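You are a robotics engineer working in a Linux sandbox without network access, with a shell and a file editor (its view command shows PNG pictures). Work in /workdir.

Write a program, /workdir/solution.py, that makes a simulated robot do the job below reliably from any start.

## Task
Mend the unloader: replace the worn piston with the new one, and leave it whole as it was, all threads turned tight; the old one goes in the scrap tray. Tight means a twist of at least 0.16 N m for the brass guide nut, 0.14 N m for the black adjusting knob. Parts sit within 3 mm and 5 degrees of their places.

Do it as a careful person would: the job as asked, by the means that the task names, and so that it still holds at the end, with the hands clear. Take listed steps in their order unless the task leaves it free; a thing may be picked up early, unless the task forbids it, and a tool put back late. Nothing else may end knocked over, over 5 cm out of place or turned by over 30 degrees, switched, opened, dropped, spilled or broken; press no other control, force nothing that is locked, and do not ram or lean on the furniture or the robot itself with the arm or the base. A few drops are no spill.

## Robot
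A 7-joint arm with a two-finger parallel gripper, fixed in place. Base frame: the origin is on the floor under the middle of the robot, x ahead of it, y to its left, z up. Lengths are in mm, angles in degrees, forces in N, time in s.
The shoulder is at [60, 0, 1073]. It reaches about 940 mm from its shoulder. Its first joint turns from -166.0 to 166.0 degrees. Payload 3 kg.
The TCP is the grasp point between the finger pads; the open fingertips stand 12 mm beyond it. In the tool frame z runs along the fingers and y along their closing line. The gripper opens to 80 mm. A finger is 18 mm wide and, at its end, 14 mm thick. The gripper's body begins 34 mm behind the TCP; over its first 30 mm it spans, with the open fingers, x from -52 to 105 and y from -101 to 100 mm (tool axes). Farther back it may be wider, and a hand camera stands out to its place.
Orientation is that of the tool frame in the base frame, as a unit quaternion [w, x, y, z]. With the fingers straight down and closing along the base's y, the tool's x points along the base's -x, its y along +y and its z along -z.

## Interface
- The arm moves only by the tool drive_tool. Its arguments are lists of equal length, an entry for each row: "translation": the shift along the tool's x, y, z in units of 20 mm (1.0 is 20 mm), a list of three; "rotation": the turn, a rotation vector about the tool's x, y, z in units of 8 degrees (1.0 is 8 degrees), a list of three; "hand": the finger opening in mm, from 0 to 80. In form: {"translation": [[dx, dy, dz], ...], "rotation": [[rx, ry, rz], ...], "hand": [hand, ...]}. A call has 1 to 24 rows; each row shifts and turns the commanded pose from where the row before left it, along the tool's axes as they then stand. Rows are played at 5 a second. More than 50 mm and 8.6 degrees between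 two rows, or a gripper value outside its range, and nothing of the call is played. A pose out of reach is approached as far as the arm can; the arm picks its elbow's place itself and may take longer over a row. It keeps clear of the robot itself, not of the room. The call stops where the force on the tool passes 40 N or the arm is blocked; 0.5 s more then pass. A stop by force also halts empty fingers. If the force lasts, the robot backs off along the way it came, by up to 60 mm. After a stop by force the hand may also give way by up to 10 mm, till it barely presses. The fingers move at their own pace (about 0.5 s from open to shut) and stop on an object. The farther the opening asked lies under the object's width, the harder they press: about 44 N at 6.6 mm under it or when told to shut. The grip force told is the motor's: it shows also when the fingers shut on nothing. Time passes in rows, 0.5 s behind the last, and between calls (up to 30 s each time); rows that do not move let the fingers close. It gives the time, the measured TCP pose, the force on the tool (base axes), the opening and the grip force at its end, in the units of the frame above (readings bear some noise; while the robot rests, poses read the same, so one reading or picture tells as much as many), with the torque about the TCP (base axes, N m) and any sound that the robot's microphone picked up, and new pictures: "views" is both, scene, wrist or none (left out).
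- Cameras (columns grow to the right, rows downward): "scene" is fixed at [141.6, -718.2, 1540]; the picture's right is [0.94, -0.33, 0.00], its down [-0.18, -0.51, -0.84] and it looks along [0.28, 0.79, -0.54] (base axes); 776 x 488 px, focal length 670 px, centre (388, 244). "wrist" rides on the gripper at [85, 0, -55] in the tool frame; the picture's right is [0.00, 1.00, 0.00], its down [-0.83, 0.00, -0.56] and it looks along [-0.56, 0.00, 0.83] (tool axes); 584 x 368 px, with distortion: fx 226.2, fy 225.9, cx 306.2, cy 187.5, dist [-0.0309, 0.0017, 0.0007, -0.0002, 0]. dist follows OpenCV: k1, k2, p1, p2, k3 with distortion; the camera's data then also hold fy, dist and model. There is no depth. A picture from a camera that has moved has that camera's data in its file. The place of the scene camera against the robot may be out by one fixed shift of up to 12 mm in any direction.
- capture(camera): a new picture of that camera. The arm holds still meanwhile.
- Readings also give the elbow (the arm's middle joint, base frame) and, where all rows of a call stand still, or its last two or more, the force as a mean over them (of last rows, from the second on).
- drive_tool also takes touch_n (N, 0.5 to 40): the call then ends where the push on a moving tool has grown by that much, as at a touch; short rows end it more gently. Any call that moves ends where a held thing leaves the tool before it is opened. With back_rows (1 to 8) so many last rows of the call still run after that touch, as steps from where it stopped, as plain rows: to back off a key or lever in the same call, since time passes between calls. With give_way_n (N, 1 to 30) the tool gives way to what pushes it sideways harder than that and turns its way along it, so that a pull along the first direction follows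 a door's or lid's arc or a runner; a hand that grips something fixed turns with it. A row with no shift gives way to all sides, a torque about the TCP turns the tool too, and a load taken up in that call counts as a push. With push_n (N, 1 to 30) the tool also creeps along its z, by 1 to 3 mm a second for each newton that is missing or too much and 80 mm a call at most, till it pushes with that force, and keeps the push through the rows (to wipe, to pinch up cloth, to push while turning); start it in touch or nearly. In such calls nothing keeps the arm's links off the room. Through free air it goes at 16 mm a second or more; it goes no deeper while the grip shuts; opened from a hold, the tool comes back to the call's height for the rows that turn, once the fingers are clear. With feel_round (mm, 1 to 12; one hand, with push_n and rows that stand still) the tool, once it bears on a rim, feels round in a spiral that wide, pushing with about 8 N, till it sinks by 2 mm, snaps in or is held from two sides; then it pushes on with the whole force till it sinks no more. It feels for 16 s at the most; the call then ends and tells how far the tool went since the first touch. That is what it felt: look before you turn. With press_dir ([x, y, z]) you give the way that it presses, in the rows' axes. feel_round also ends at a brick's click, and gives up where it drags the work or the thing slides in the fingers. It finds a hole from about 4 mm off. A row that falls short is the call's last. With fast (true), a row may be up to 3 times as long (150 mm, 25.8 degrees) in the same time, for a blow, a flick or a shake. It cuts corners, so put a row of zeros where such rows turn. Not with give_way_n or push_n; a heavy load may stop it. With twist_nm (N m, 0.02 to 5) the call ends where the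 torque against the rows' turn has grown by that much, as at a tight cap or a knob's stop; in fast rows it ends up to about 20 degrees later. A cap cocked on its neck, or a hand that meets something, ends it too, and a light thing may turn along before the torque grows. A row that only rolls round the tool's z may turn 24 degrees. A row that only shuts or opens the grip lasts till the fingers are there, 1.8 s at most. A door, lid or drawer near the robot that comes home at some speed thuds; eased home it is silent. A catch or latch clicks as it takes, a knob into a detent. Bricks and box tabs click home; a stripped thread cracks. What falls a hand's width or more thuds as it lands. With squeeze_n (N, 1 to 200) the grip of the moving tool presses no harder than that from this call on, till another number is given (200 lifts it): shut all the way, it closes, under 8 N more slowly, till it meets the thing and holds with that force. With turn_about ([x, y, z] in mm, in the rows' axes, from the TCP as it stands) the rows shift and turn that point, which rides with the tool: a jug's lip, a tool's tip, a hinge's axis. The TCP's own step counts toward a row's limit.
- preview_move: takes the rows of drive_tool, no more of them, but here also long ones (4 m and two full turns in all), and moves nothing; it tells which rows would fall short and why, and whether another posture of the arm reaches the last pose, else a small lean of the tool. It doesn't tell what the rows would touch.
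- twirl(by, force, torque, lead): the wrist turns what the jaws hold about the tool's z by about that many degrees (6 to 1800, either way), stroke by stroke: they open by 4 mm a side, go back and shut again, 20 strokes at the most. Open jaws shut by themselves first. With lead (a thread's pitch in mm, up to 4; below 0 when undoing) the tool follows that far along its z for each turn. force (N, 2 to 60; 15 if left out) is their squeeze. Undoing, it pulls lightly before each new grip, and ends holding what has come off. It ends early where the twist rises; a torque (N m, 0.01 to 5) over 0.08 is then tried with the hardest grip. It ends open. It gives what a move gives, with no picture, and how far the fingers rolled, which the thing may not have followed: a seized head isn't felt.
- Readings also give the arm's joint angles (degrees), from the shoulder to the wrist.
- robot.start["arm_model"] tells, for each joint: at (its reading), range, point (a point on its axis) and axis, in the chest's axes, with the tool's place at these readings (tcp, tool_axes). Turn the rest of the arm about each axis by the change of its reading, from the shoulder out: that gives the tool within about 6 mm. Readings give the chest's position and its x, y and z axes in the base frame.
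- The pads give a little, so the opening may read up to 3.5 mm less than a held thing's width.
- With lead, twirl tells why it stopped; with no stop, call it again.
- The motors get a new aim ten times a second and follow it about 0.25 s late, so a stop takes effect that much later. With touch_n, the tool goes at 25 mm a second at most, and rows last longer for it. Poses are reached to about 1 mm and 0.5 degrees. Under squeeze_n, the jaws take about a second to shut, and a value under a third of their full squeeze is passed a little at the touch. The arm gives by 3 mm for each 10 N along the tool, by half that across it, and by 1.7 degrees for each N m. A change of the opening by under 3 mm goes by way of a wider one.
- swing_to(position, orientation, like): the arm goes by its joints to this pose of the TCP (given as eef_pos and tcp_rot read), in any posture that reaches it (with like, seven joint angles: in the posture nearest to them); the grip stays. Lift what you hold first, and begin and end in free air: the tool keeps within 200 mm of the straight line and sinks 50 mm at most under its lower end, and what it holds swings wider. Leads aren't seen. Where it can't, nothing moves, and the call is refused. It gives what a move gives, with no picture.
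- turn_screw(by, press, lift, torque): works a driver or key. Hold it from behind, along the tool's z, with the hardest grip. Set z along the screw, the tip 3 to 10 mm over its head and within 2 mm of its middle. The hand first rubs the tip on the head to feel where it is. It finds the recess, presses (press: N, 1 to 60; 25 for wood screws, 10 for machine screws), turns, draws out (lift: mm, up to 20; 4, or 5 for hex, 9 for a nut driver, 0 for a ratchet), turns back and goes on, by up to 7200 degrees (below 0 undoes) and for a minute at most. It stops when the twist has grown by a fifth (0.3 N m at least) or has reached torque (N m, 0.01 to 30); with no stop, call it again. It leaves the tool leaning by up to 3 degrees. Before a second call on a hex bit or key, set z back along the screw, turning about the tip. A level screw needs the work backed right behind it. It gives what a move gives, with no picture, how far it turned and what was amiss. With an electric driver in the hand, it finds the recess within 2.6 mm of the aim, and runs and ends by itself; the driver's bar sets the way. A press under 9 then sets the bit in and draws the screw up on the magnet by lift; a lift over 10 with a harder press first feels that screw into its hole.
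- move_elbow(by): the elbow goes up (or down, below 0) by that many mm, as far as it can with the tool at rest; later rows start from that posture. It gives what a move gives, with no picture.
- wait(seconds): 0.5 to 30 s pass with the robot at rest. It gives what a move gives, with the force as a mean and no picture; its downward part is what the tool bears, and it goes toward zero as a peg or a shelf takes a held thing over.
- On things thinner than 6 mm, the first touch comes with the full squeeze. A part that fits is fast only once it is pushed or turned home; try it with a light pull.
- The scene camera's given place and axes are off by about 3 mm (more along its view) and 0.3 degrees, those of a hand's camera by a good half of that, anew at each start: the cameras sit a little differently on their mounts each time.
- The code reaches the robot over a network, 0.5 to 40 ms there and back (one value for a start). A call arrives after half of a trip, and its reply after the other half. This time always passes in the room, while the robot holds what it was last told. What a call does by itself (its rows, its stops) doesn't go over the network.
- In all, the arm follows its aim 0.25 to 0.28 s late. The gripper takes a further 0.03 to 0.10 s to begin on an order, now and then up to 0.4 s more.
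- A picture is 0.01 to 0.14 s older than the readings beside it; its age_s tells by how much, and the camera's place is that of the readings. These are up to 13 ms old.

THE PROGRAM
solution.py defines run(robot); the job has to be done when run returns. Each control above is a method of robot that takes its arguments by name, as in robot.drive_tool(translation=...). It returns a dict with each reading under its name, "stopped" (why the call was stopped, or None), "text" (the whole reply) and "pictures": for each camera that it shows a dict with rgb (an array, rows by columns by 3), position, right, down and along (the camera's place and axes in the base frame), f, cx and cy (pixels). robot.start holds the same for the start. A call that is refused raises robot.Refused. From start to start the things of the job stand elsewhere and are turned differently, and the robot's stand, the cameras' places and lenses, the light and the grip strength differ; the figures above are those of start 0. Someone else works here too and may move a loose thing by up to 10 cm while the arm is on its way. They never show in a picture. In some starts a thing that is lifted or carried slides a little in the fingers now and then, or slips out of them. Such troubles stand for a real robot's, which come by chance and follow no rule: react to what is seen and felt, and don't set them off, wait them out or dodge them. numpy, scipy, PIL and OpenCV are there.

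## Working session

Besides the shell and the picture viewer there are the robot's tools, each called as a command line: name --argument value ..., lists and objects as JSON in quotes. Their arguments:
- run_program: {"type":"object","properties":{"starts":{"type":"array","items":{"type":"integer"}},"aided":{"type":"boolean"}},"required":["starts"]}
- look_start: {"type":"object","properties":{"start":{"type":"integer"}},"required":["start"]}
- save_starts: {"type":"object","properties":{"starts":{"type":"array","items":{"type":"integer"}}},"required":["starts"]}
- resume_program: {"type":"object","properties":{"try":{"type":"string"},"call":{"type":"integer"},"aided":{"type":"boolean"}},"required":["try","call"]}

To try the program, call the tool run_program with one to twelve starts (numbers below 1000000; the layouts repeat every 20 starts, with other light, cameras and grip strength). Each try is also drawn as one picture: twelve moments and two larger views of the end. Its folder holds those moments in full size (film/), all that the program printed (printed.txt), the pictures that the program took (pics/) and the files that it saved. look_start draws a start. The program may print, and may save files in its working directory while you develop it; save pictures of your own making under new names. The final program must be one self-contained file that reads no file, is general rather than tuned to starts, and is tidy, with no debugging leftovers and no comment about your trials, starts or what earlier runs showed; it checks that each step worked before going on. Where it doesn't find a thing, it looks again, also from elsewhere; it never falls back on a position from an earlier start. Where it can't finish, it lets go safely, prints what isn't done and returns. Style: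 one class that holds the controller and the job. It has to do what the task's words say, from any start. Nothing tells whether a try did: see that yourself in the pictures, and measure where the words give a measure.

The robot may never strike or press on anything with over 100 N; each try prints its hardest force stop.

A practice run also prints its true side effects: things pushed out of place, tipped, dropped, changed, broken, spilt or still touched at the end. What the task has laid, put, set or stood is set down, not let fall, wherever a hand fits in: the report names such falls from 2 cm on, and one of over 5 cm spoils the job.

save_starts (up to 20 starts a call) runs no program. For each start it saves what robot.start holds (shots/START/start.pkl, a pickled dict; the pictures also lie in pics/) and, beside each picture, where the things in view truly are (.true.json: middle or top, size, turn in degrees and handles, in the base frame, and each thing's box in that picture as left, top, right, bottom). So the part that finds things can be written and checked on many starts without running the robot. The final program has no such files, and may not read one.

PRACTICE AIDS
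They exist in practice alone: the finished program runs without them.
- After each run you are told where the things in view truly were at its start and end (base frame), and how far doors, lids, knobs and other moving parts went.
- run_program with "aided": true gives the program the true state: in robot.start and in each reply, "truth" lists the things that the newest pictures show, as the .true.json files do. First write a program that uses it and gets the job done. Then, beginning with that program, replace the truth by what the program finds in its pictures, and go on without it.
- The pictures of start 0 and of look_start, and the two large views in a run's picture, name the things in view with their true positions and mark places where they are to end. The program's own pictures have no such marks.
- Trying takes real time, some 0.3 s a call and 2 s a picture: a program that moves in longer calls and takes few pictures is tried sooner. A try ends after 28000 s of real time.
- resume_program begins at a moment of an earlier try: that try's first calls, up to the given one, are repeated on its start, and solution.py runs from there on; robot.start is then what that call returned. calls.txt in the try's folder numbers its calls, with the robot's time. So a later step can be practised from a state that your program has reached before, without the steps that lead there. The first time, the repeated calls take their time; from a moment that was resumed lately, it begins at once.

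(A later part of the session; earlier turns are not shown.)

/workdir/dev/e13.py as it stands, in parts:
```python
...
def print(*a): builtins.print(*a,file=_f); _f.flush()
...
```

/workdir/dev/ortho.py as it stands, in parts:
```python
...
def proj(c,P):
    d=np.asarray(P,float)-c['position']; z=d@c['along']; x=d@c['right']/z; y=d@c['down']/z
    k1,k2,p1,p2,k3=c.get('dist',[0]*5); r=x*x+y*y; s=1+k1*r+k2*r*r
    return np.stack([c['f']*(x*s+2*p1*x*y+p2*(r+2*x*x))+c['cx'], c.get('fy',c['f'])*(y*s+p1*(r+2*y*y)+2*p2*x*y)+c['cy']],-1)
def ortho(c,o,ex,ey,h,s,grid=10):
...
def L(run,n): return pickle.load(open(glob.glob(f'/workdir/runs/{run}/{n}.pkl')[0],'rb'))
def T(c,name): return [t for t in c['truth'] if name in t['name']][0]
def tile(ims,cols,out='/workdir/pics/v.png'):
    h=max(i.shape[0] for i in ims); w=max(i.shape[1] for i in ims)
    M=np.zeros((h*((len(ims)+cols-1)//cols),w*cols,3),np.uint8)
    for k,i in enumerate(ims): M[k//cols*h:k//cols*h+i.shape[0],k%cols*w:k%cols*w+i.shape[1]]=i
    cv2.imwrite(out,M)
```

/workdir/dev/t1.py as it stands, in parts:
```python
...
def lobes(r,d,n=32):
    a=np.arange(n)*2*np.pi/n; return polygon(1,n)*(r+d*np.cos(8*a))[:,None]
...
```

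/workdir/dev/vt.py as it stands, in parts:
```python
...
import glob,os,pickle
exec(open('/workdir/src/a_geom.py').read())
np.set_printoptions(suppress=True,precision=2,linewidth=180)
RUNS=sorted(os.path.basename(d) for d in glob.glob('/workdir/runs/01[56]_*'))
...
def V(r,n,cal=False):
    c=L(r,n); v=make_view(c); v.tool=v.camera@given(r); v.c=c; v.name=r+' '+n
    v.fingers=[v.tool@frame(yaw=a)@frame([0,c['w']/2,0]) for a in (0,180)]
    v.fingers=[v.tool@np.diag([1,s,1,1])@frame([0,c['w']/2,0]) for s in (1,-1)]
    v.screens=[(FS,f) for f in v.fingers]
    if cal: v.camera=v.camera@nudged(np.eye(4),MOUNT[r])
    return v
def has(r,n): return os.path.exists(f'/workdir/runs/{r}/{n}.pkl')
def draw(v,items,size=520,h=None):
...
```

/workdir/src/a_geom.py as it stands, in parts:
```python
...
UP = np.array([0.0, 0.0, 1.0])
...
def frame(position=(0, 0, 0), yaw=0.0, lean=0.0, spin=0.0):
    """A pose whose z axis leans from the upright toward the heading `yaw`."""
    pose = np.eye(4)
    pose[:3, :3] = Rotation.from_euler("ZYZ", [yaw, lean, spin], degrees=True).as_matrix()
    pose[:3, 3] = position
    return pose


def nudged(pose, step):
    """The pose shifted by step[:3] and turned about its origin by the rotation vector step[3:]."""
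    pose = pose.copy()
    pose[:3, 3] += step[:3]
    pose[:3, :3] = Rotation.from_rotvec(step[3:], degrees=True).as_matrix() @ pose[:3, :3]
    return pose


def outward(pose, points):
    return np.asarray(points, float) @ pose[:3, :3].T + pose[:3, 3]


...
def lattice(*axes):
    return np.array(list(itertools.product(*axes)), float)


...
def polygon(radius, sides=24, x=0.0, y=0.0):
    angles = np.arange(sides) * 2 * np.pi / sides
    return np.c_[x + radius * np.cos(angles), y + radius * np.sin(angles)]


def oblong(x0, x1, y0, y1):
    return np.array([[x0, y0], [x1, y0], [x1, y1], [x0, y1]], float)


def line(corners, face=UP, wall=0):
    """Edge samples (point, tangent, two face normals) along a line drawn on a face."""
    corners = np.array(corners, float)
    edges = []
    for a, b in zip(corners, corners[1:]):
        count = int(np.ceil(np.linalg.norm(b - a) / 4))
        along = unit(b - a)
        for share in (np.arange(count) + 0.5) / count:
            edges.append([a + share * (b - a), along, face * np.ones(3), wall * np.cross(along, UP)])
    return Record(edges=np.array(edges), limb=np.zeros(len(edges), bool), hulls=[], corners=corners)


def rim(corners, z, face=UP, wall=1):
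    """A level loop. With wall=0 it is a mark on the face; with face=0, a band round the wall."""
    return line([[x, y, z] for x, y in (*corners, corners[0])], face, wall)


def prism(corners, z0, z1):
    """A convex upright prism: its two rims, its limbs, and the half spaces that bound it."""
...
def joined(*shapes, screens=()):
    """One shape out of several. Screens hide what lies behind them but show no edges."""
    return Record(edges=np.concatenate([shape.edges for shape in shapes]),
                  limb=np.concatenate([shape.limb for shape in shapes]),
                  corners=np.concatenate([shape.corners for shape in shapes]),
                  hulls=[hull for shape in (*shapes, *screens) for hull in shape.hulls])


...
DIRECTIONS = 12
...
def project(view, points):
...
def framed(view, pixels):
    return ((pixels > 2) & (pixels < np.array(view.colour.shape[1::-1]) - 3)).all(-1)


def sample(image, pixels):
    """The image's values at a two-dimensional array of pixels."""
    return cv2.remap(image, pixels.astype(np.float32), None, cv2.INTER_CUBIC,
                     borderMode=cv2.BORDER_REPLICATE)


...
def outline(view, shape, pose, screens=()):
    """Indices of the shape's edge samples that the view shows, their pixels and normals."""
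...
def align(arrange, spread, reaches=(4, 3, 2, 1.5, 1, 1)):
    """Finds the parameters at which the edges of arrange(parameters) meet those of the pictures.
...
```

View /workdir/pics/v.png

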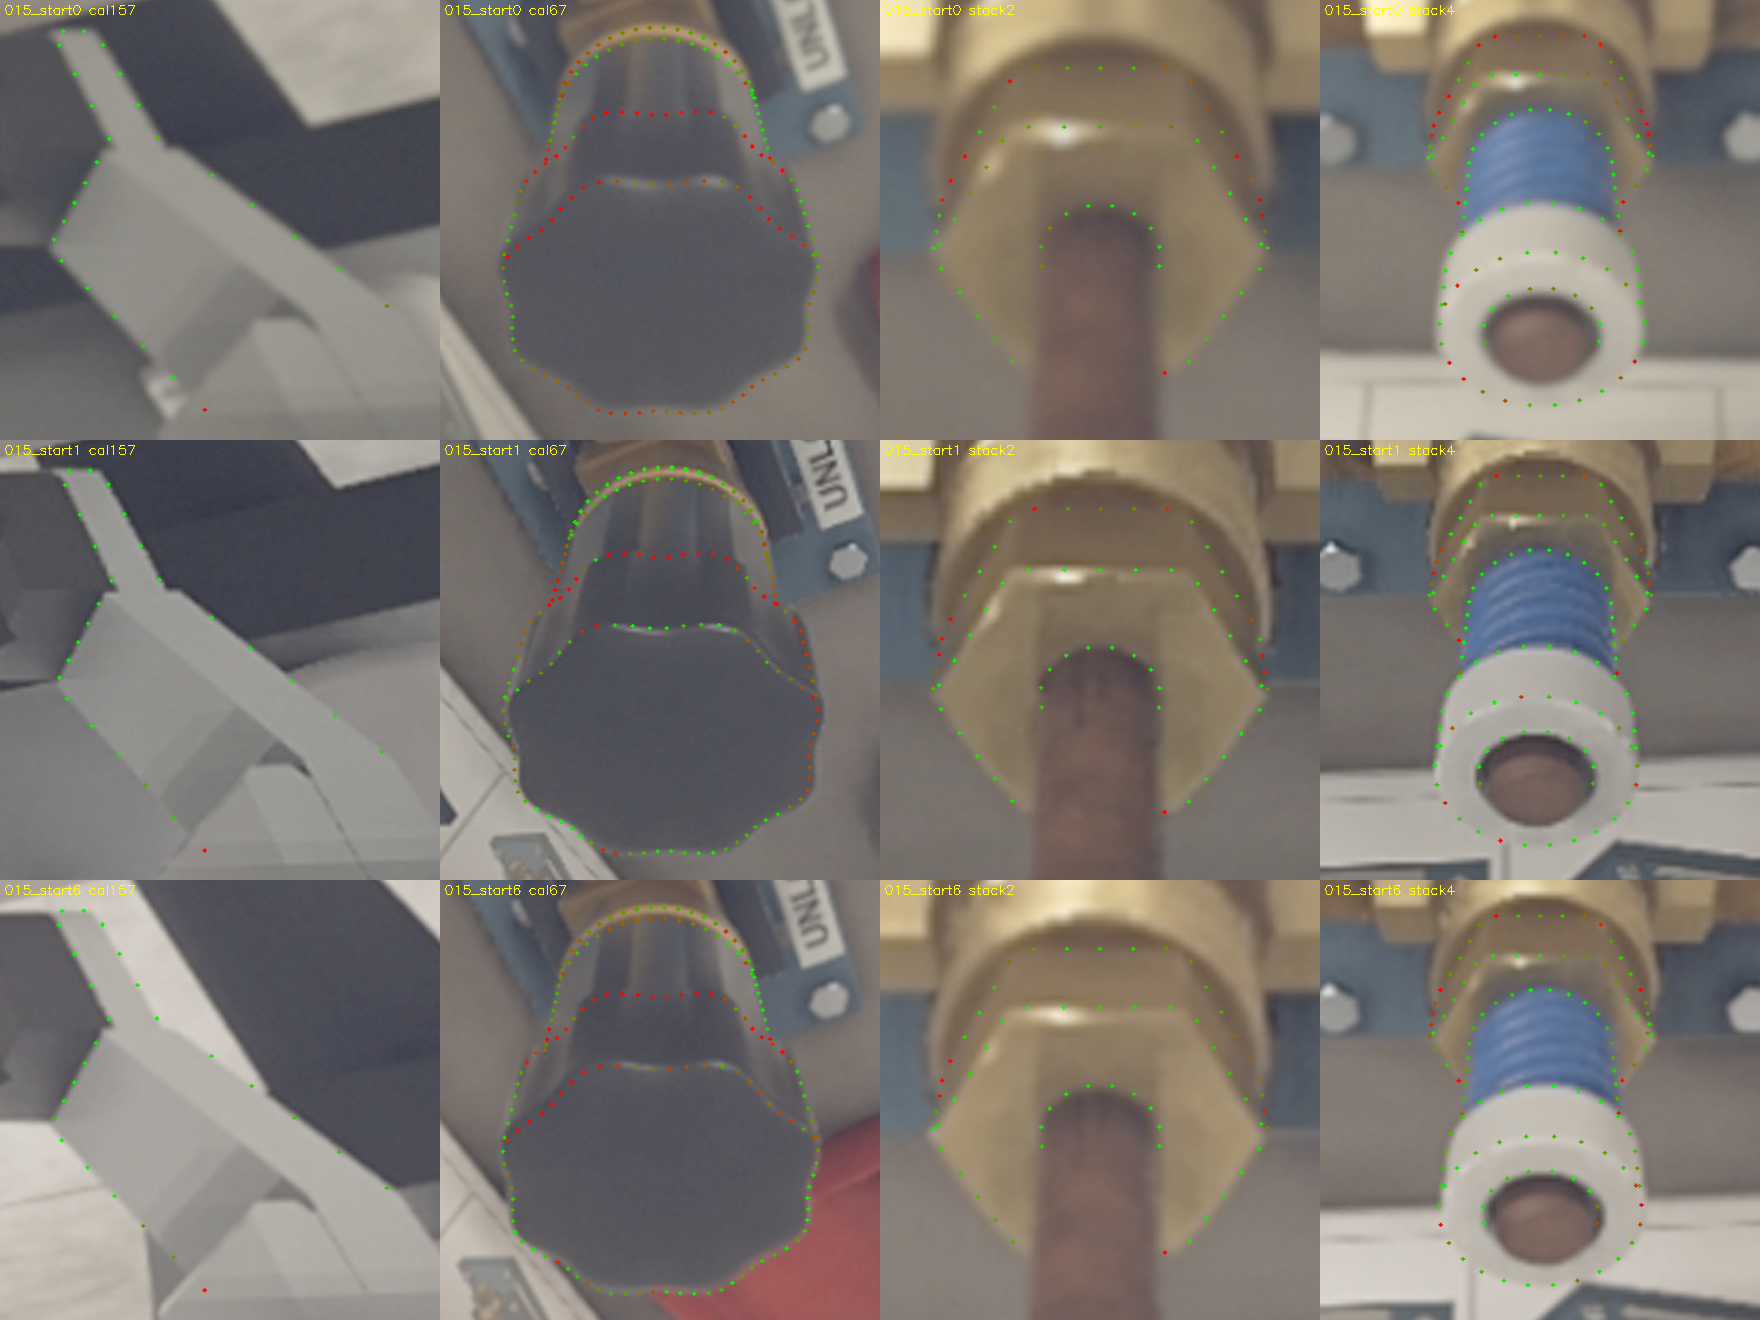

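```bash
cd /workdir/dev; cat > t4.py <<'E'
from vt import *
from t1 import lobes
def knob(d):
    rs,z0,b0,b1,r,a,z1,z2,rb=d
    top=prism(lobes(r,a),z1,z2); top.hulls=prism(polygon(r+a-.5,8),z1,z2).hulls; top.limb[:]=True
    return joined(prism(polygon(rs),z0,54.1),rim(polygon(rb),b0,face=0),rim(polygon(rb),b1,face=0),top)
def nut(d): r,h,z0,z1,rs,zs=d; return joined(prism(polygon(r,6),z0,z1),rim(polygon(h,16),z1,wall=0),prism(polygon(rs),zs,z0+.5))
def collar(d): r,h,z0,z1=d; return joined(prism(polygon(r),z0,z1),rim(polygon(h,16),z1,wall=0))
def piston(d): r,z0,z1,rs,z2=d; return joined(prism(polygon(r),z0,z1),prism(polygon(rs,16),z1,z2))
def holder(d): a,z=d[:2]; return joined(prism(oblong(-a,a,-a,a),-4,z),rim(polygon(d[2]),z,wall=0),piston([12,0,*d[3:]]))
def tray(d): a,b,z,w=d; return joined(prism(oblong(-a,a,-b,b),0,z),rim(oblong(w-a,a-w,w-b,b-w),z,wall=0))
# shape, dims, truth name, z, views on the bench (one shared pose)
J=[(knob,[24.1,.5,8,13,26.1,1.37,52.15,75.2,24.3],'knob',722,['knob_far','knob_near0','knob_at','collar_far','spring_far','tray']),
 (nut,[17.5,6.4,9,22.1,12,.5],'nut',722,['nut_far','nut_near0','nut_at','nut_parked']),
 (collar,[12.6,7.3,.4,10.5],'collar',722,['collar_parked','spring_parked','spring_at','spring_near0','nut_near0']),
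 (collar,[11,8.2,1.9,26.5],'spring',722,['spring_parked','spring_at','spring_near0','nut_near0','nut_at']),
 (piston,[12,.5,22.1,6,91],'worn',726,['old_parked']),
 (holder,[25.1,18.3,13,22.2,6,91],'new',726,['new_far','new_near0','new_at','stack0']),
 (tray,[70.1,60.1,30,3.3],'scrap',722,['survey','tray','old_parked','knob_far','cal67']),
 ]
ims=[]
for f,d0,name,z,names in J:
    d0=np.array(d0,float); nd=len(d0); rs=RUNS[1::2]
    VS={r:[V(r,n,True) for n in names] for r in rs}; cache={}
    P0={}
    for r in rs:
        t=T(VS[r][0].c,name); c=t.get('centre',t.get('top')); P0[r]=frame([c[0],c[1],z],t['yaw'])
    def arr(x):
        key=x[:nd].tobytes()
        if key not in cache: cache[key]=f(d0+x[:nd])
        out=[]
        for i,r in enumerate(rs):
            a=x[nd+3*i:nd+3*i+3]; p=nudged(P0[r],[a[0],a[1],0,0,0,a[2]])
            out+=[(v,cache[key],p,[]) for v in VS[r]]
        return out
    x,m=align(arr,[3]*nd+[.3,.3,.5]*len(rs),(4,3,2,2,1.5,1.5,1,1,1)); print(name,d0+x[:nd],round(m,2),x[nd:].reshape(-1,3).mean(0),x[nd:].reshape(-1,3).std(0))
    a=arr(x); ims+=[draw(a[i][0],[a[i][1:]],330) for i in (1,2,3,len(names)*2+2)]
tile(ims,6)
E
time python3 t4.py
```

```text
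Traceback (most recent call last):
  File "/workdir/dev/t4.py", line 24, in <module>
    VS={r:[V(r,n,True) for n in names] for r in rs}; cache={}
           ~^^^^^^^^^^
  File "/workdir/dev/vt.py", line 18, in V
    c=L(r,n); v=make_view(c); v.tool=v.camera@given(r); v.c=c; v.name=r+' '+n
  File "/workdir/dev/ortho.py", line 16, in L
    def L(run,n): return pickle.load(open(glob.glob(f'/workdir/runs/{run}/{n}.pkl')[0],'rb'))
                                          ~~~~~~~~~~~~~~~~~~~~~~~~~~~~~~~~~~~~~~~~~^^^
IndexError: list index out of range

real	0m0.325s
user	0m0.470s
sys	0m0.043s
```

View /workdir/pics/v.png

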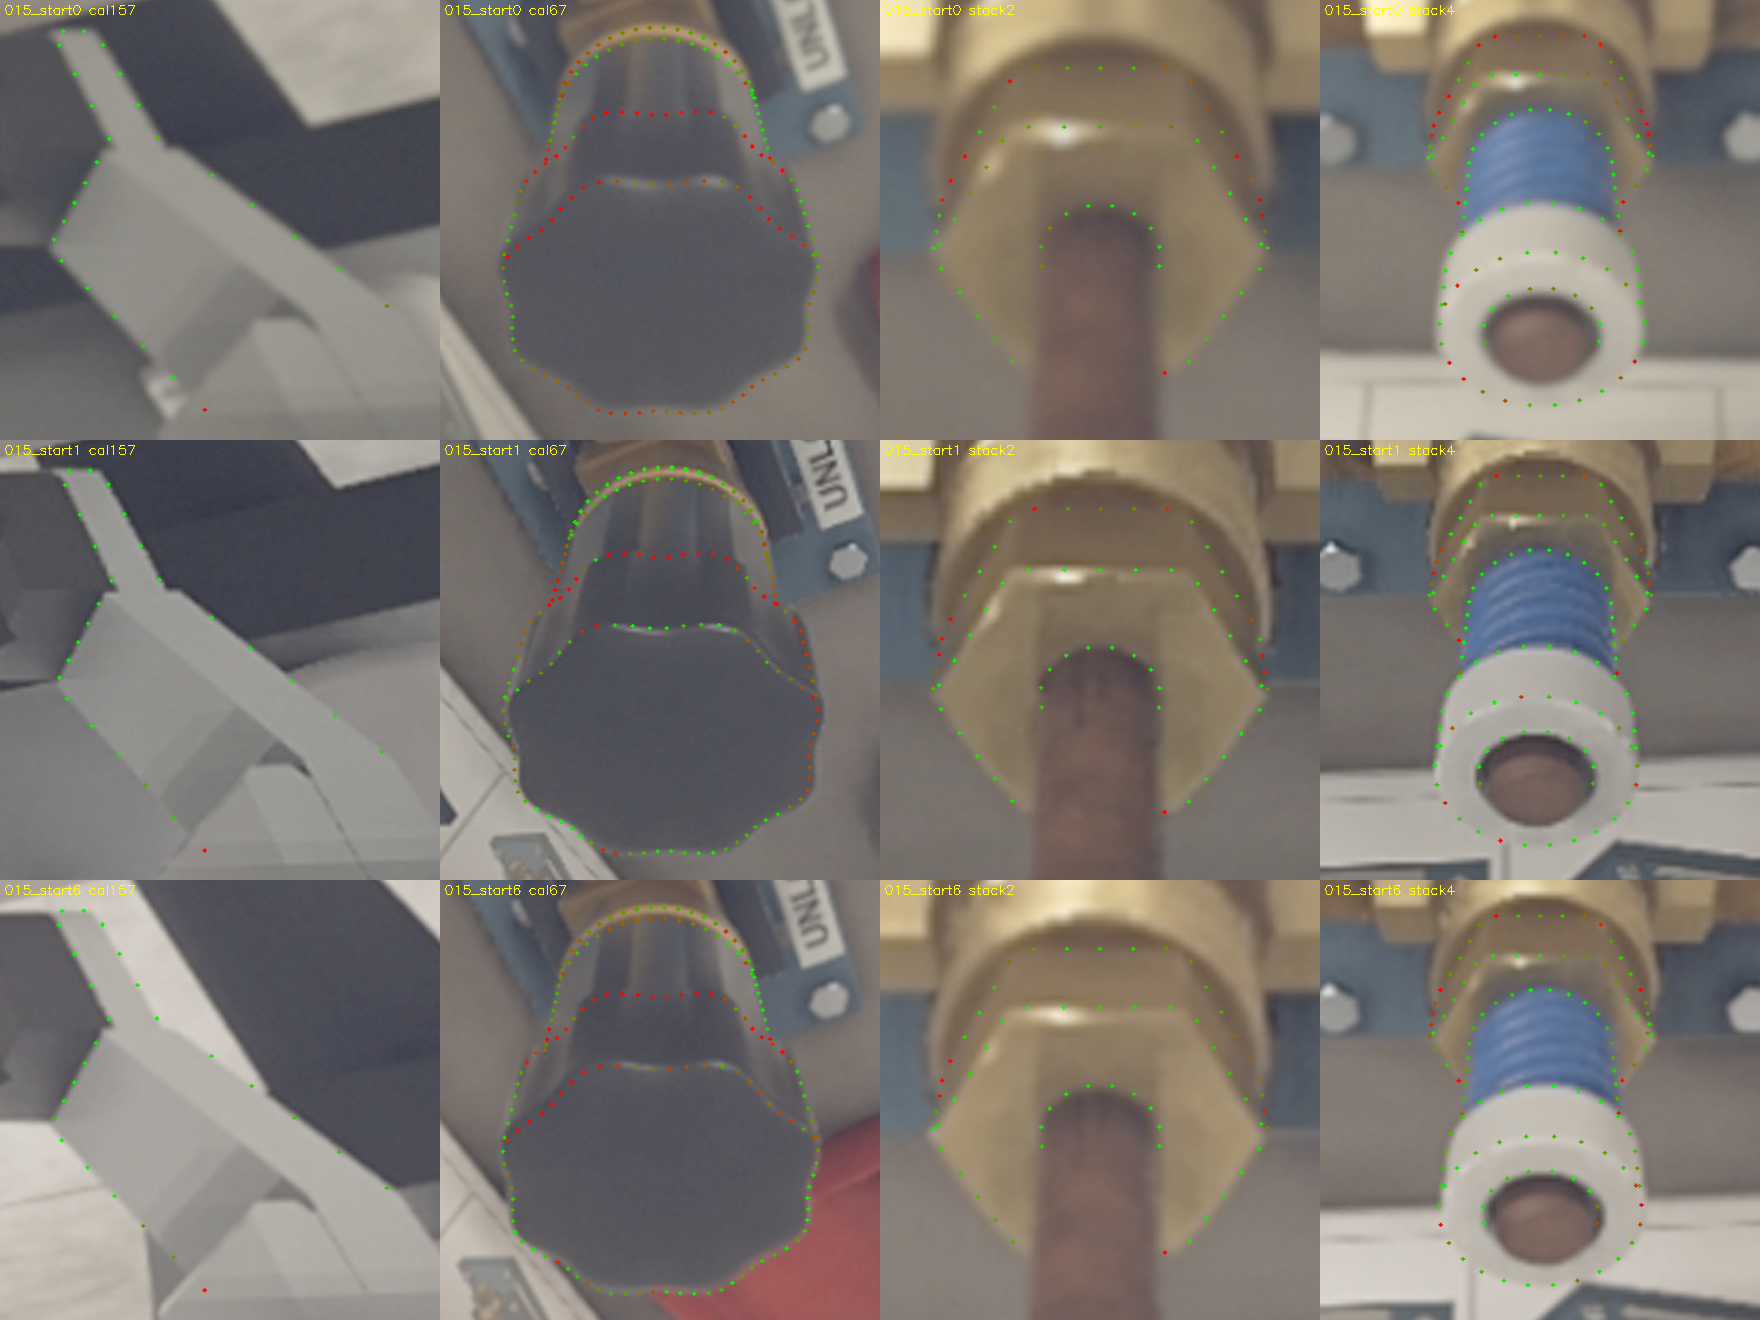

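```bash
cd /workdir/dev; sed -i 's/rs=RUNS\[1::2\]/rs=[r for r in RUNS if has(r,"back5")]/' t4.py; time python3 t4.py
```

```text
knob [23.04 -0.68  7.51 12.58 25.86  1.6  51.8  76.53 23.98] 0.6 [-0.08  0.06 -0.  ] [0.24 0.26 0.04]
nut [17.37  6.46  9.01 22.66 11.75  0.3 ] 0.79 [-0.02  0.11 -0.  ] [0.16 0.24 0.03]
collar [12.59  6.61  0.64 10.48] 0.85 [-0.18  0.17 -0.  ] [0.16 0.19 0.  ]
spring [11.02  8.    2.22 26.82] 0.75 [-0.13  0.06 -0.  ] [0.22 0.21 0.  ]
worn [12.17  0.68 20.6   5.97 90.11] 0.7 [-0.    0.08  0.  ] [0.06 0.22 0.  ]
new [25.98 13.98 13.35 20.7   5.98 90.59] 0.77 [-0.1  -0.01  0.01] [0.1  0.14 0.03]
scrap [68.33 58.14 30.38 -0.07] 0.72 [0.55 0.55 0.07] [0.37 0.54 0.19]
real	0m13.159s
user	0m19.318s
sys	0m0.232s
```

View /workdir/pics/v.png

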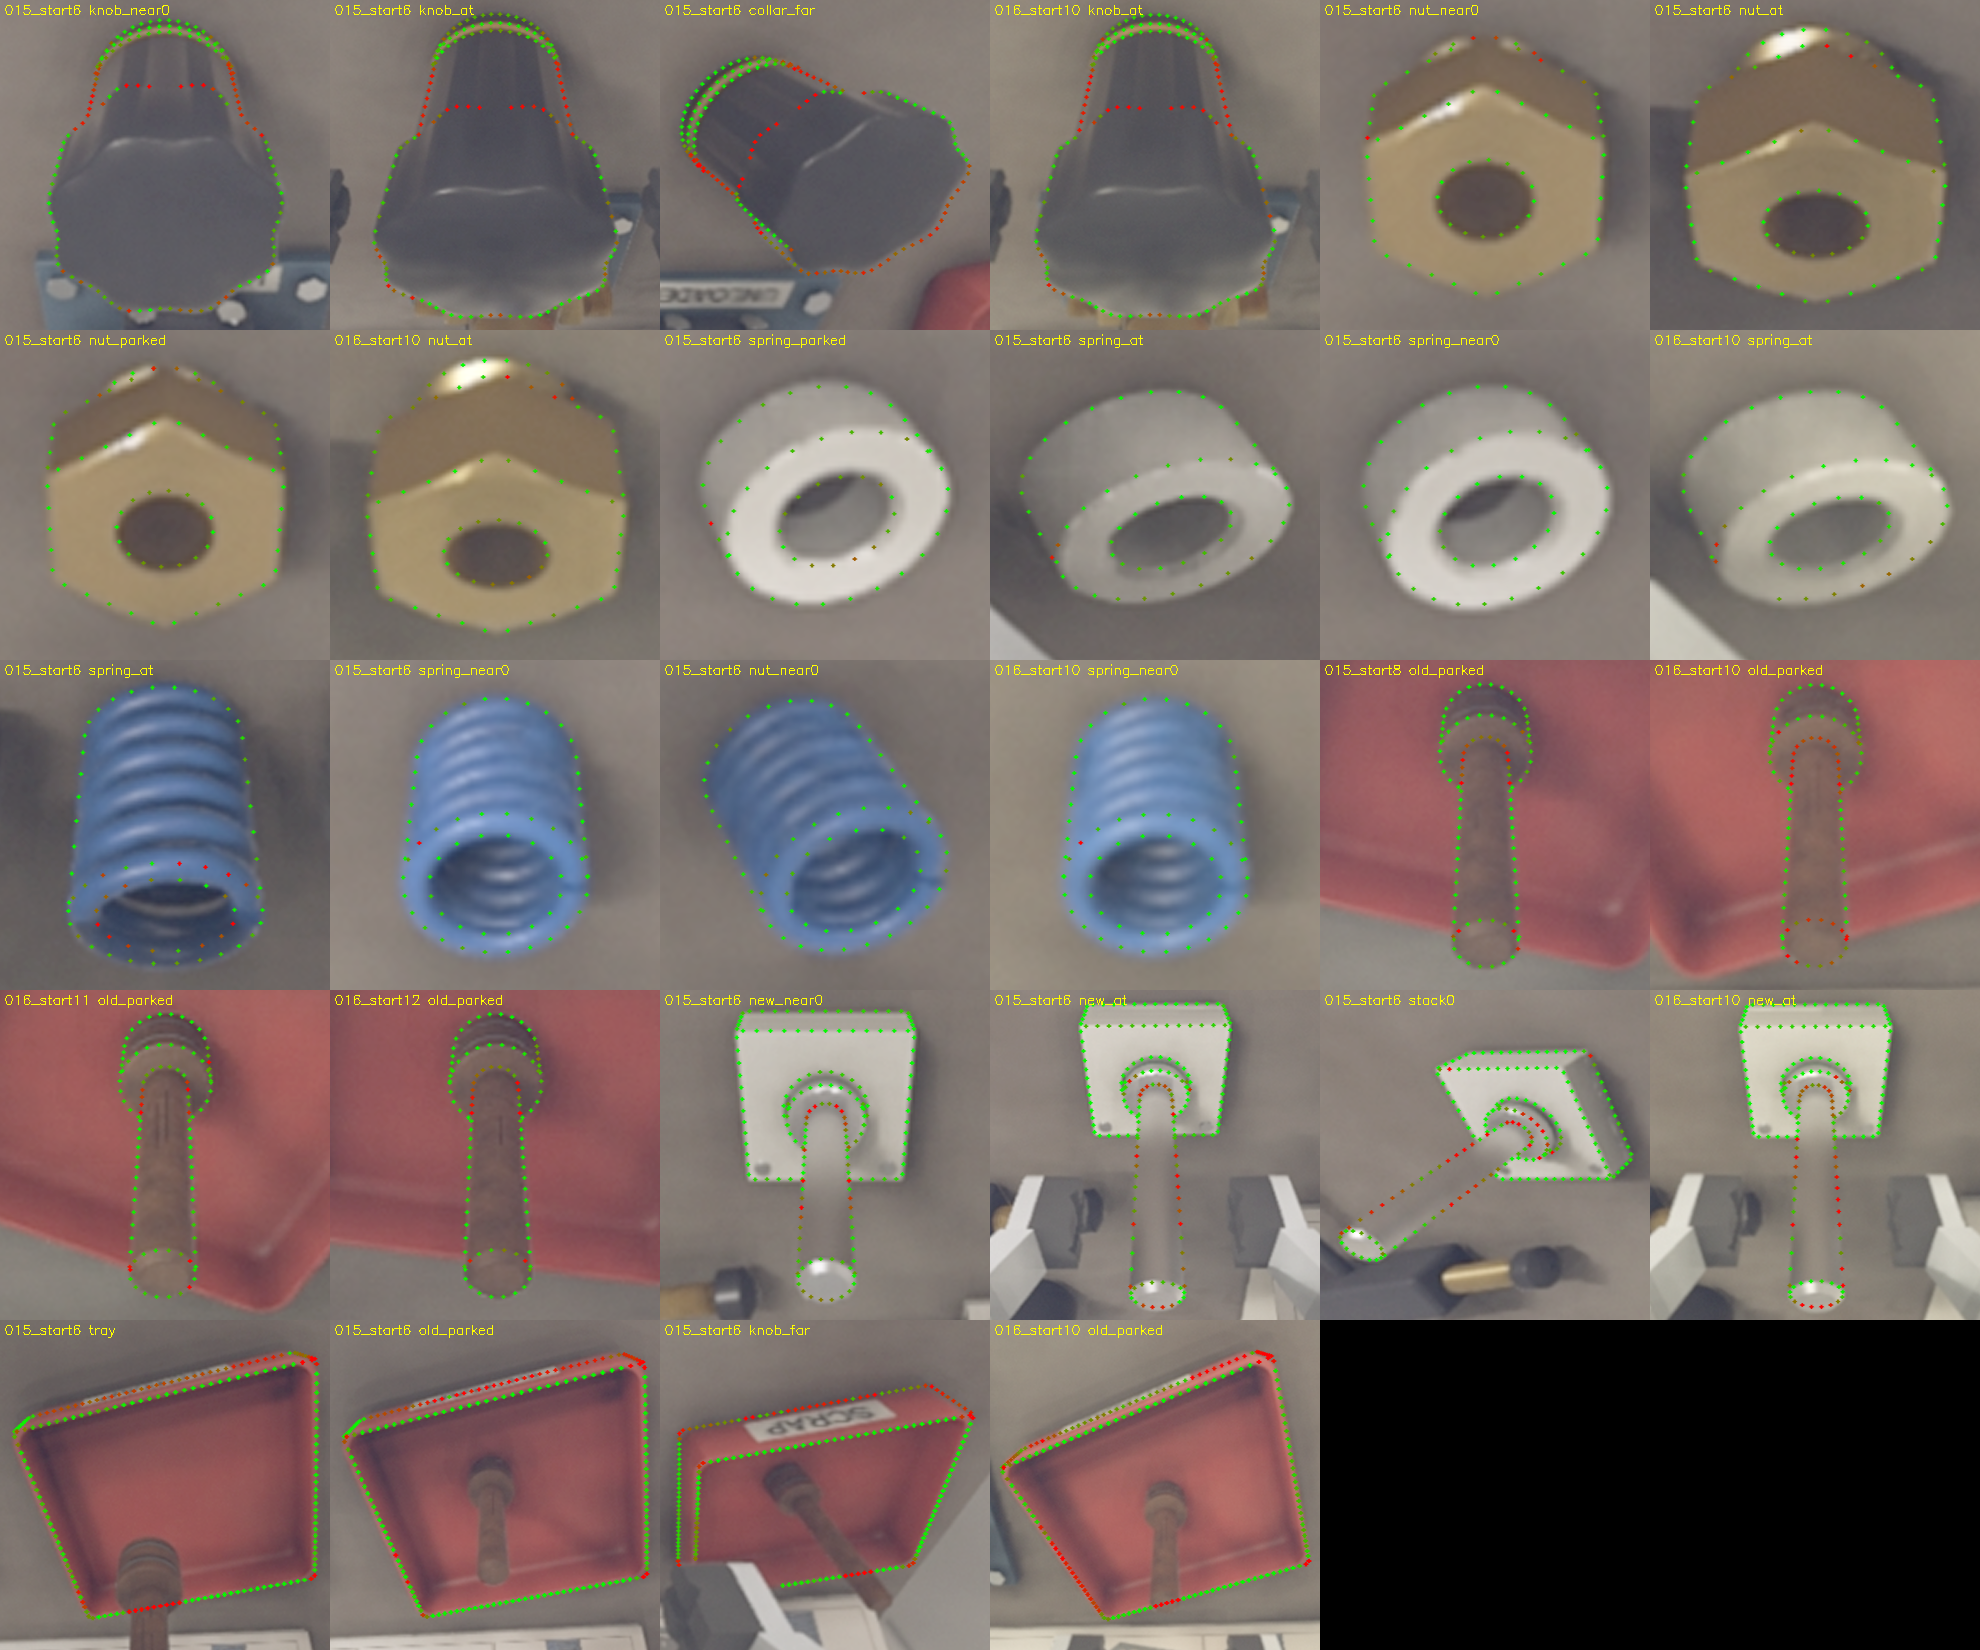

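```bash
cd /workdir; python3 - <<'E'
s=open('src/a_geom.py').read()
s=s.replace('def line(corners, face=UP, wall=0):','def line(corners, face=UP, wall=0, spacing=4):').replace('np.linalg.norm(b - a) / 4','np.linalg.norm(b - a) / spacing')
s+='''

def edge_maps(view, slack):
    """For each direction of an edge's normal: how plainly such an edge passes near each pixel."""
    if slack not in view.maps:
        gx, gy = (cv2.Sobel(view.colour, -1, *order) / 8 for order in ((1, 0), (0, 1)))
        angles = np.arange(DIRECTIONS, dtype=np.float32) * np.float32(np.pi / DIRECTIONS)
        slopes = np.array([np.linalg.norm(gx * np.cos(a) + gy * np.sin(a), axis=2) for a in angles])
        ridges = np.maximum(slopes - np.roll(slopes, DIRECTIONS // 2, axis=0), 0) ** 2
        ridges /= cv2.dilate(slopes.max(0), np.ones((3, 3))) ** 2 + 0.03 ** 2
        disc = cv2.getStructuringElement(cv2.MORPH_ELLIPSE, (2 * slack + 1,) * 2)
        maps = np.array([cv2.blur(cv2.dilate(ridge, disc), (3, 3)) for ridge in ridges])
        view.maps[slack] = maps - 0.7 * maps.mean(0)
    return view.maps[slack]


def tinted(view, tint):
    """Mask of the pixels whose brightness, yellowness and redness lie within the tint's bounds."""
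    if tint not in view.maps:
        shade = view.colour.copy()
        shade[..., 1:] /= shade[..., :1] + 0.05
        low, high = np.transpose(tint)
        view.maps[tint] = ((shade > low) & (shade < high)).all(2)
    return view.maps[tint]


def scan(view, shape, pose, shifts, slack, screens=()):
    """For the shape at each shift from the pose: its edges' support and its share of the right tint."""
    shown, _, normals = outline(view, shape, pose, screens)
    if len(shown) < 12:
        return np.zeros((2, len(shifts)))
    points = shape.edges[shown, 0]
    inner = (points - shape.middle) * [0.8, 0.8, 0.95] + shape.middle
    bins = np.round(np.arctan2(normals[:, 1], normals[:, 0]) * DIRECTIONS / np.pi).astype(int) % DIRECTIONS
    pixels = project(view, outward(pose, [points, inner])[:, None] + shifts[:, None])
    inside = framed(view, pixels)
    x, y = np.moveaxis(np.round(pixels * inside[..., None]).astype(int), -1, 0)
    values = [edge_maps(view, slack)[bins, y[0], x[0]], tinted(view, shape.tint)[y[1], x[1]]]
    return (values * inside).mean(2)
'''
open('src/a_geom.py','w').write(s)
E
cat > src/b_shapes.py <<'E'


# ---------------------------------------------------------------- the things (z from each one's foot)

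def thing(shape, tint, **facts):
    low, high = shape.corners.min(0), shape.corners.max(0)
    return Record(**vars(shape), middle=(low + high) / 2, tint=tint, **facts)


def ring(radius, hole, z0, z1):
    return joined(prism(polygon(radius), z0, z1), rim(polygon(hole, 16), z1, wall=0),
                  rim(polygon(hole, 16), z0, -UP, wall=0))


def knob_shape():
    lobes = polygon(1, 32) * (25.9 + 1.5 * np.cos(np.arange(32) * np.pi / 2))[:, None]
    head = prism(lobes, 52, 76.3)
    head.hulls = prism(polygon(26.9, 8), 52, 76.3).hulls
    head.edges = head.edges[head.edges[:, 0, 2] > 52]
    head.limb = np.ones(len(head.edges), bool)
    bands = [rim(polygon(24), z, face=0) for z in (7.5, 12.6)]
    return joined(prism(polygon(23.7), 0, 54), head, *bands, rim(polygon(19.5), 0, -UP, wall=0))


def valve_shape():
    bolts = [rim(polygon(6, 12, x, y), 11.9) for x, y in lattice((-41.1, 41.1), (-51, 51))]
    body = [prism(oblong(-30, 30, -28, 28), 8, 30), prism(oblong(-22, 22, -24, 24), 8, 55),
            prism(oblong(-14, 14, -50, 50), 20, 48), prism(polygon(19), 50, 71)]
    return joined(rim(oblong(-51.6, 51.6, -61.8, 61.8), 7.6), *bolts,
                  rim(oblong(-50.9, -36.4, -38.3, 38.3), 7.6, wall=0), screens=body)


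def finger_shape():
    lines = ([[-9, 17.5, -23.8], [-9, 8.05, -5.95], [9, 8.05, -5.95]],
             [[9, 9.4, -5], [9, 9.4, 9.5], [9, 14.4, 9.5], [9, 14.4, -5]],
             [[9, 16.6, -7.1], [9, 27, -23]])
    return joined(*[line(corners, np.array([1, 0, -1]), spacing=1.5) for corners in lines])


ANY = (-9, 9)
WHITE = ((1.2, 9), (-0.15, 0.12), (-0.15, 0.1))
PISTON = joined(prism(polygon(12.1), 0.6, 20.7), prism(polygon(6, 16), 20.7, 90.5))
FINGER = finger_shape()
FINGER_BULK = joined(prism(oblong(-10, 10, 0, 16), -9, 10.5), prism(oblong(-11, 11, 8, 24), -18, -6),
                     prism(oblong(-12, 12, 12, 28), -45, -14))
VALVE = thing(valve_shape(), (ANY, (-9, -0.15), (-9, -0.1)))
BORE = joined(rim(polygon(18.9), 72.9), rim(polygon(12.4), 72.9, wall=0))
TRAY = thing(prism(oblong(-68.5, 68.5, -58.3, 58.3), 0, 30), (ANY, ANY, (0.5, 9)))
HOLDER = thing(joined(prism(oblong(-26, 26, -26, 26), 0, 18), rim(polygon(13.3), 18, wall=0)), WHITE)
PARTS = {
    "knob": thing(knob_shape(), ((0, 0.8), (-0.4, 0.05), (-0.25, 0.1))),
    "collar": thing(ring(12.6, 6.8, 0.6, 10.5), WHITE),
    "spring": thing(ring(11, 8, 2, 26.7), (ANY, (-9, -0.55), ANY)),
    "nut": thing(joined(prism(polygon(17.4, 6), 9, 22.6), prism(polygon(11.8), 0.3, 9.5),
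                        rim(polygon(6.5, 16), 22.6, wall=0), rim(polygon(6.5, 16), 0.3, -UP, wall=0)), (ANY, (0.25, 9), (0.03, 0.5))),
    "worn": thing(PISTON, (ANY, (0.05, 0.5), (0.1, 0.6))),
    "new": thing(PISTON, ((0.7, 9), (-0.2, 0.15), (-0.2, 0.15))),
}
E
sed -i "s#^exec(open('/workdir/src/a_geom.py').read())#for f in ('a_geom','b_shapes'): exec(compile(open(f'/workdir/src/{f}.py').read(),f'/workdir/src/{f}.py','exec'))#" dev/vt.py
cd dev; cat > t5.py <<'E'
from vt import *
def stats(S,name,z,names,dz=0):
    A=[];sh=[]
    for r in RUNS:
        if not has(r,'back5'): continue
        for n in names:
            v=V(r,n,True); t=T(v.c if name!='valve' else L(r,'survey'),name if name!='valve' else 'knob'); c=t.get('centre',t.get('top')); p=frame([c[0],c[1],z or t['foot_top_z'][0]],t['yaw'] if name!='valve' else 0)
            s,_,_=outline(v,S,p); pts=(S.edges[s,0]-S.middle)*[.8,.8,.95]+S.middle
            col=sample(v.colour,project(v,outward(p,pts))[None])[0]; col[:,1:]/=col[:,:1]+.05
            A.append(np.median(col,0)); sh.append(scan(v,S,p,np.zeros((1,3)),1)[:,0])
    A=np.array(A); sh=np.array(sh); print(name,names,'\n  min',A.min(0),'med',np.median(A,0),'max',A.max(0),' scan min',sh.min(0),'med',np.median(sh,0))
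for n in ('knob','collar','spring','nut','new'): stats(PARTS[n],n,0,[n+'_far']); stats(PARTS[n],n,0,[n+'_at']);stats(PARTS[n],n,0,[n+'_lift'])
stats(PARTS['worn'],'worn',0,['old_parked','old_up']); stats(TRAY,'scrap',722,['survey']); stats(HOLDER,'new',722,['survey','new_far']); stats(VALVE,'valve',722,['survey'])
stats(PARTS['collar'],'collar',0,['nut_over']); stats(PARTS['knob'],'knob',0,['nut_over'])
E
python3 t5.py
```

```text
knob ['knob_far'] 
  min [ 0.56 -0.21 -0.05] med [ 0.58 -0.14 -0.03] max [ 0.6  -0.11 -0.02]  scan min [0.32 0.92] med [0.35 0.98]
knob ['knob_at'] 
  min [ 0.56 -0.19 -0.06] med [ 0.58 -0.15 -0.05] max [ 0.64 -0.13 -0.04]  scan min [0.38 0.85] med [0.42 0.89]
knob ['knob_lift'] 
  min [ 0.6  -0.17 -0.06] med [ 0.62 -0.14 -0.05] max [ 0.66 -0.12 -0.04]  scan min [0.36 0.83] med [0.4  0.86]
collar ['collar_far'] 
  min [ 1.99 -0.11 -0.09] med [ 2.09 -0.08 -0.07] max [ 2.17 -0.03 -0.06]  scan min [0.5  0.72] med [0.54 0.8 ]
collar ['collar_at'] 
  min [ 1.31 -0.07 -0.06] med [ 1.39 -0.04 -0.05] max [ 1.53 -0.01 -0.05]  scan min [0.46 0.58] med [0.52 0.64]
collar ['collar_lift'] 
  min [ 1.18 -0.07 -0.06] med [ 1.28 -0.05 -0.06] max [ 1.47 -0.03 -0.05]  scan min [0.32 0.48] med [0.39 0.56]
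spring ['spring_far'] 
  min [ 0.97 -0.79 -0.31] med [ 1.03 -0.77 -0.3 ] max [ 1.1  -0.74 -0.3 ]  scan min [0.45 1.  ] med [0.48 1.  ]
spring ['spring_at'] 
  min [ 0.66 -0.74 -0.28] med [ 0.7  -0.71 -0.27] max [ 0.78 -0.66 -0.25]  scan min [0.4  0.94] med [0.43 0.96]
spring ['spring_lift'] 
  min [ 0.59 -0.76 -0.3 ] med [ 0.7  -0.73 -0.28] max [ 0.81 -0.69 -0.26]  scan min [0.33 0.94] med [0.37 0.97]
nut ['nut_far'] 
  min [1.   0.26 0.1 ] med [1.06 0.29 0.1 ] max [1.12 0.32 0.11]  scan min [0.47 0.5 ] med [0.49 0.59]
nut ['nut_at'] 
  min [0.67 0.22 0.09] med [0.73 0.24 0.09] max [0.79 0.28 0.1 ]  scan min [0.41 0.34] med [0.46 0.45]
nut ['nut_lift'] 
  min [0.65 0.2  0.1 ] med [0.68 0.24 0.11] max [0.72 0.28 0.14]  scan min [0.36 0.15] med [0.39 0.37]
new ['new_far'] 
  min [ 1.34 -0.07 -0.06] med [ 1.39 -0.06 -0.05] max [ 1.43 -0.05 -0.04]  scan min [0.28 1.  ] med [0.33 1.  ]
new ['new_at'] 
  min [ 1.27 -0.07 -0.06] med [ 1.31 -0.05 -0.06] max [ 1.36 -0.05 -0.05]  scan min [0.26 0.97] med [0.28 1.  ]
new ['new_lift'] 
  min [ 1.15 -0.08 -0.07] med [ 1.21 -0.06 -0.06] max [ 1.27 -0.05 -0.05]  scan min [0.28 0.93] med [0.34 0.95]
worn ['old_parked', 'old_up'] 
  min [ 0.56 -0.04  0.09] med [0.63 0.06 0.16] max [0.73 0.15 0.24]  scan min [0.27 0.05] med [0.37 0.57]
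scrap ['survey'] 
  min [0.59 0.2  0.66] med [0.65 0.24 0.74] max [0.7  0.31 0.79]  scan min [0.45 0.88] med [0.54 0.97]
new ['survey', 'new_far'] 
  min [ 1.41 -0.08 -0.09] med [ 1.7  -0.04 -0.06] max [ 1.99 -0.02 -0.05]  scan min [0.47 0.72] med [0.53 0.9 ]
valve ['survey'] 
  min [ 0.67 -0.26 -0.14] med [ 0.69 -0.24 -0.13] max [ 0.75 -0.22 -0.11]  scan min [0.5  0.53] med [0.52 0.55]
collar ['nut_over'] 
  min [ 1.15 -0.08 -0.07] med [ 1.3  -0.06 -0.05] max [ 1.59 -0.03 -0.03]  scan min [0.29 0.5 ] med [0.43 0.52]
knob ['nut_over'] 
  min [ 0.34 -0.23 -0.06] med [ 0.36 -0.18 -0.04] max [ 0.41 -0.14  0.  ]  scan min [0.34 0.78] med [0.38 0.84]
```

```bash
cd /workdir; ls runs/016_start3/film; python3 -c "
import sys; sys.path.insert(0,'dev')
from ortho import *
ims=[]
for i in (0,2,4,5,7,9,11,13):
    s=pickle.load(open(f'shots/{i}/start.pkl','rb')); c=s['pictures']['scene']; p=np.array(s['eef_pos']); q=proj(c,p+[0,0,80]); print(i,p,q,c['position'])
    d=p-c['position']; d[2]=0; d/=np.linalg.norm(d)
    ims.append(ortho(c,p+[0,0,100],[1,0,0],[0,0,-1],140,1.7,20))
tile(ims,4)
"
```

```text
00_0s.png
01_24s.png
02_46s.png
03_70s.png
04_97s.png
05_123s.png
06_163s.png
07_203s.png
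08_252s.png
09_316s.png
10_392s.png
11_469s.png
0 [ 215.7  446.4 1111.5] [202.38318687  57.38698792] [ 141.6 -718.2 1540. ]
2 [ 385.1  371.4 1077.1] [246.45429747  29.835704  ] [ 110.9 -215.8 1337.6]
4 [ 229.6  471.6 1078. ] [ 84.57763307 138.42461154] [ 246.4  -12.4 1527.5]
5 [ 217.1  369.3 1048.4] [103.0337101  122.67196044] [ 197.6 -176.4 1500.7]
7 [ 376.9  301.  1111. ] [192.39369268 120.23598255] [ 169.3  -97.  1447.6]
9 [ 323.   448.9 1042.1] [211.782575  115.7959053] [ 184.7 -441.9 1705.5]
11 [ 485.   74. 1055.] [526.7788003    1.69229358] [ 133.4  720.7 1471.8]
13 [ 181.6  330.1 1005.8] [-47.56267675 151.90537783] [ 323.2 -376.1 1310.6]
```

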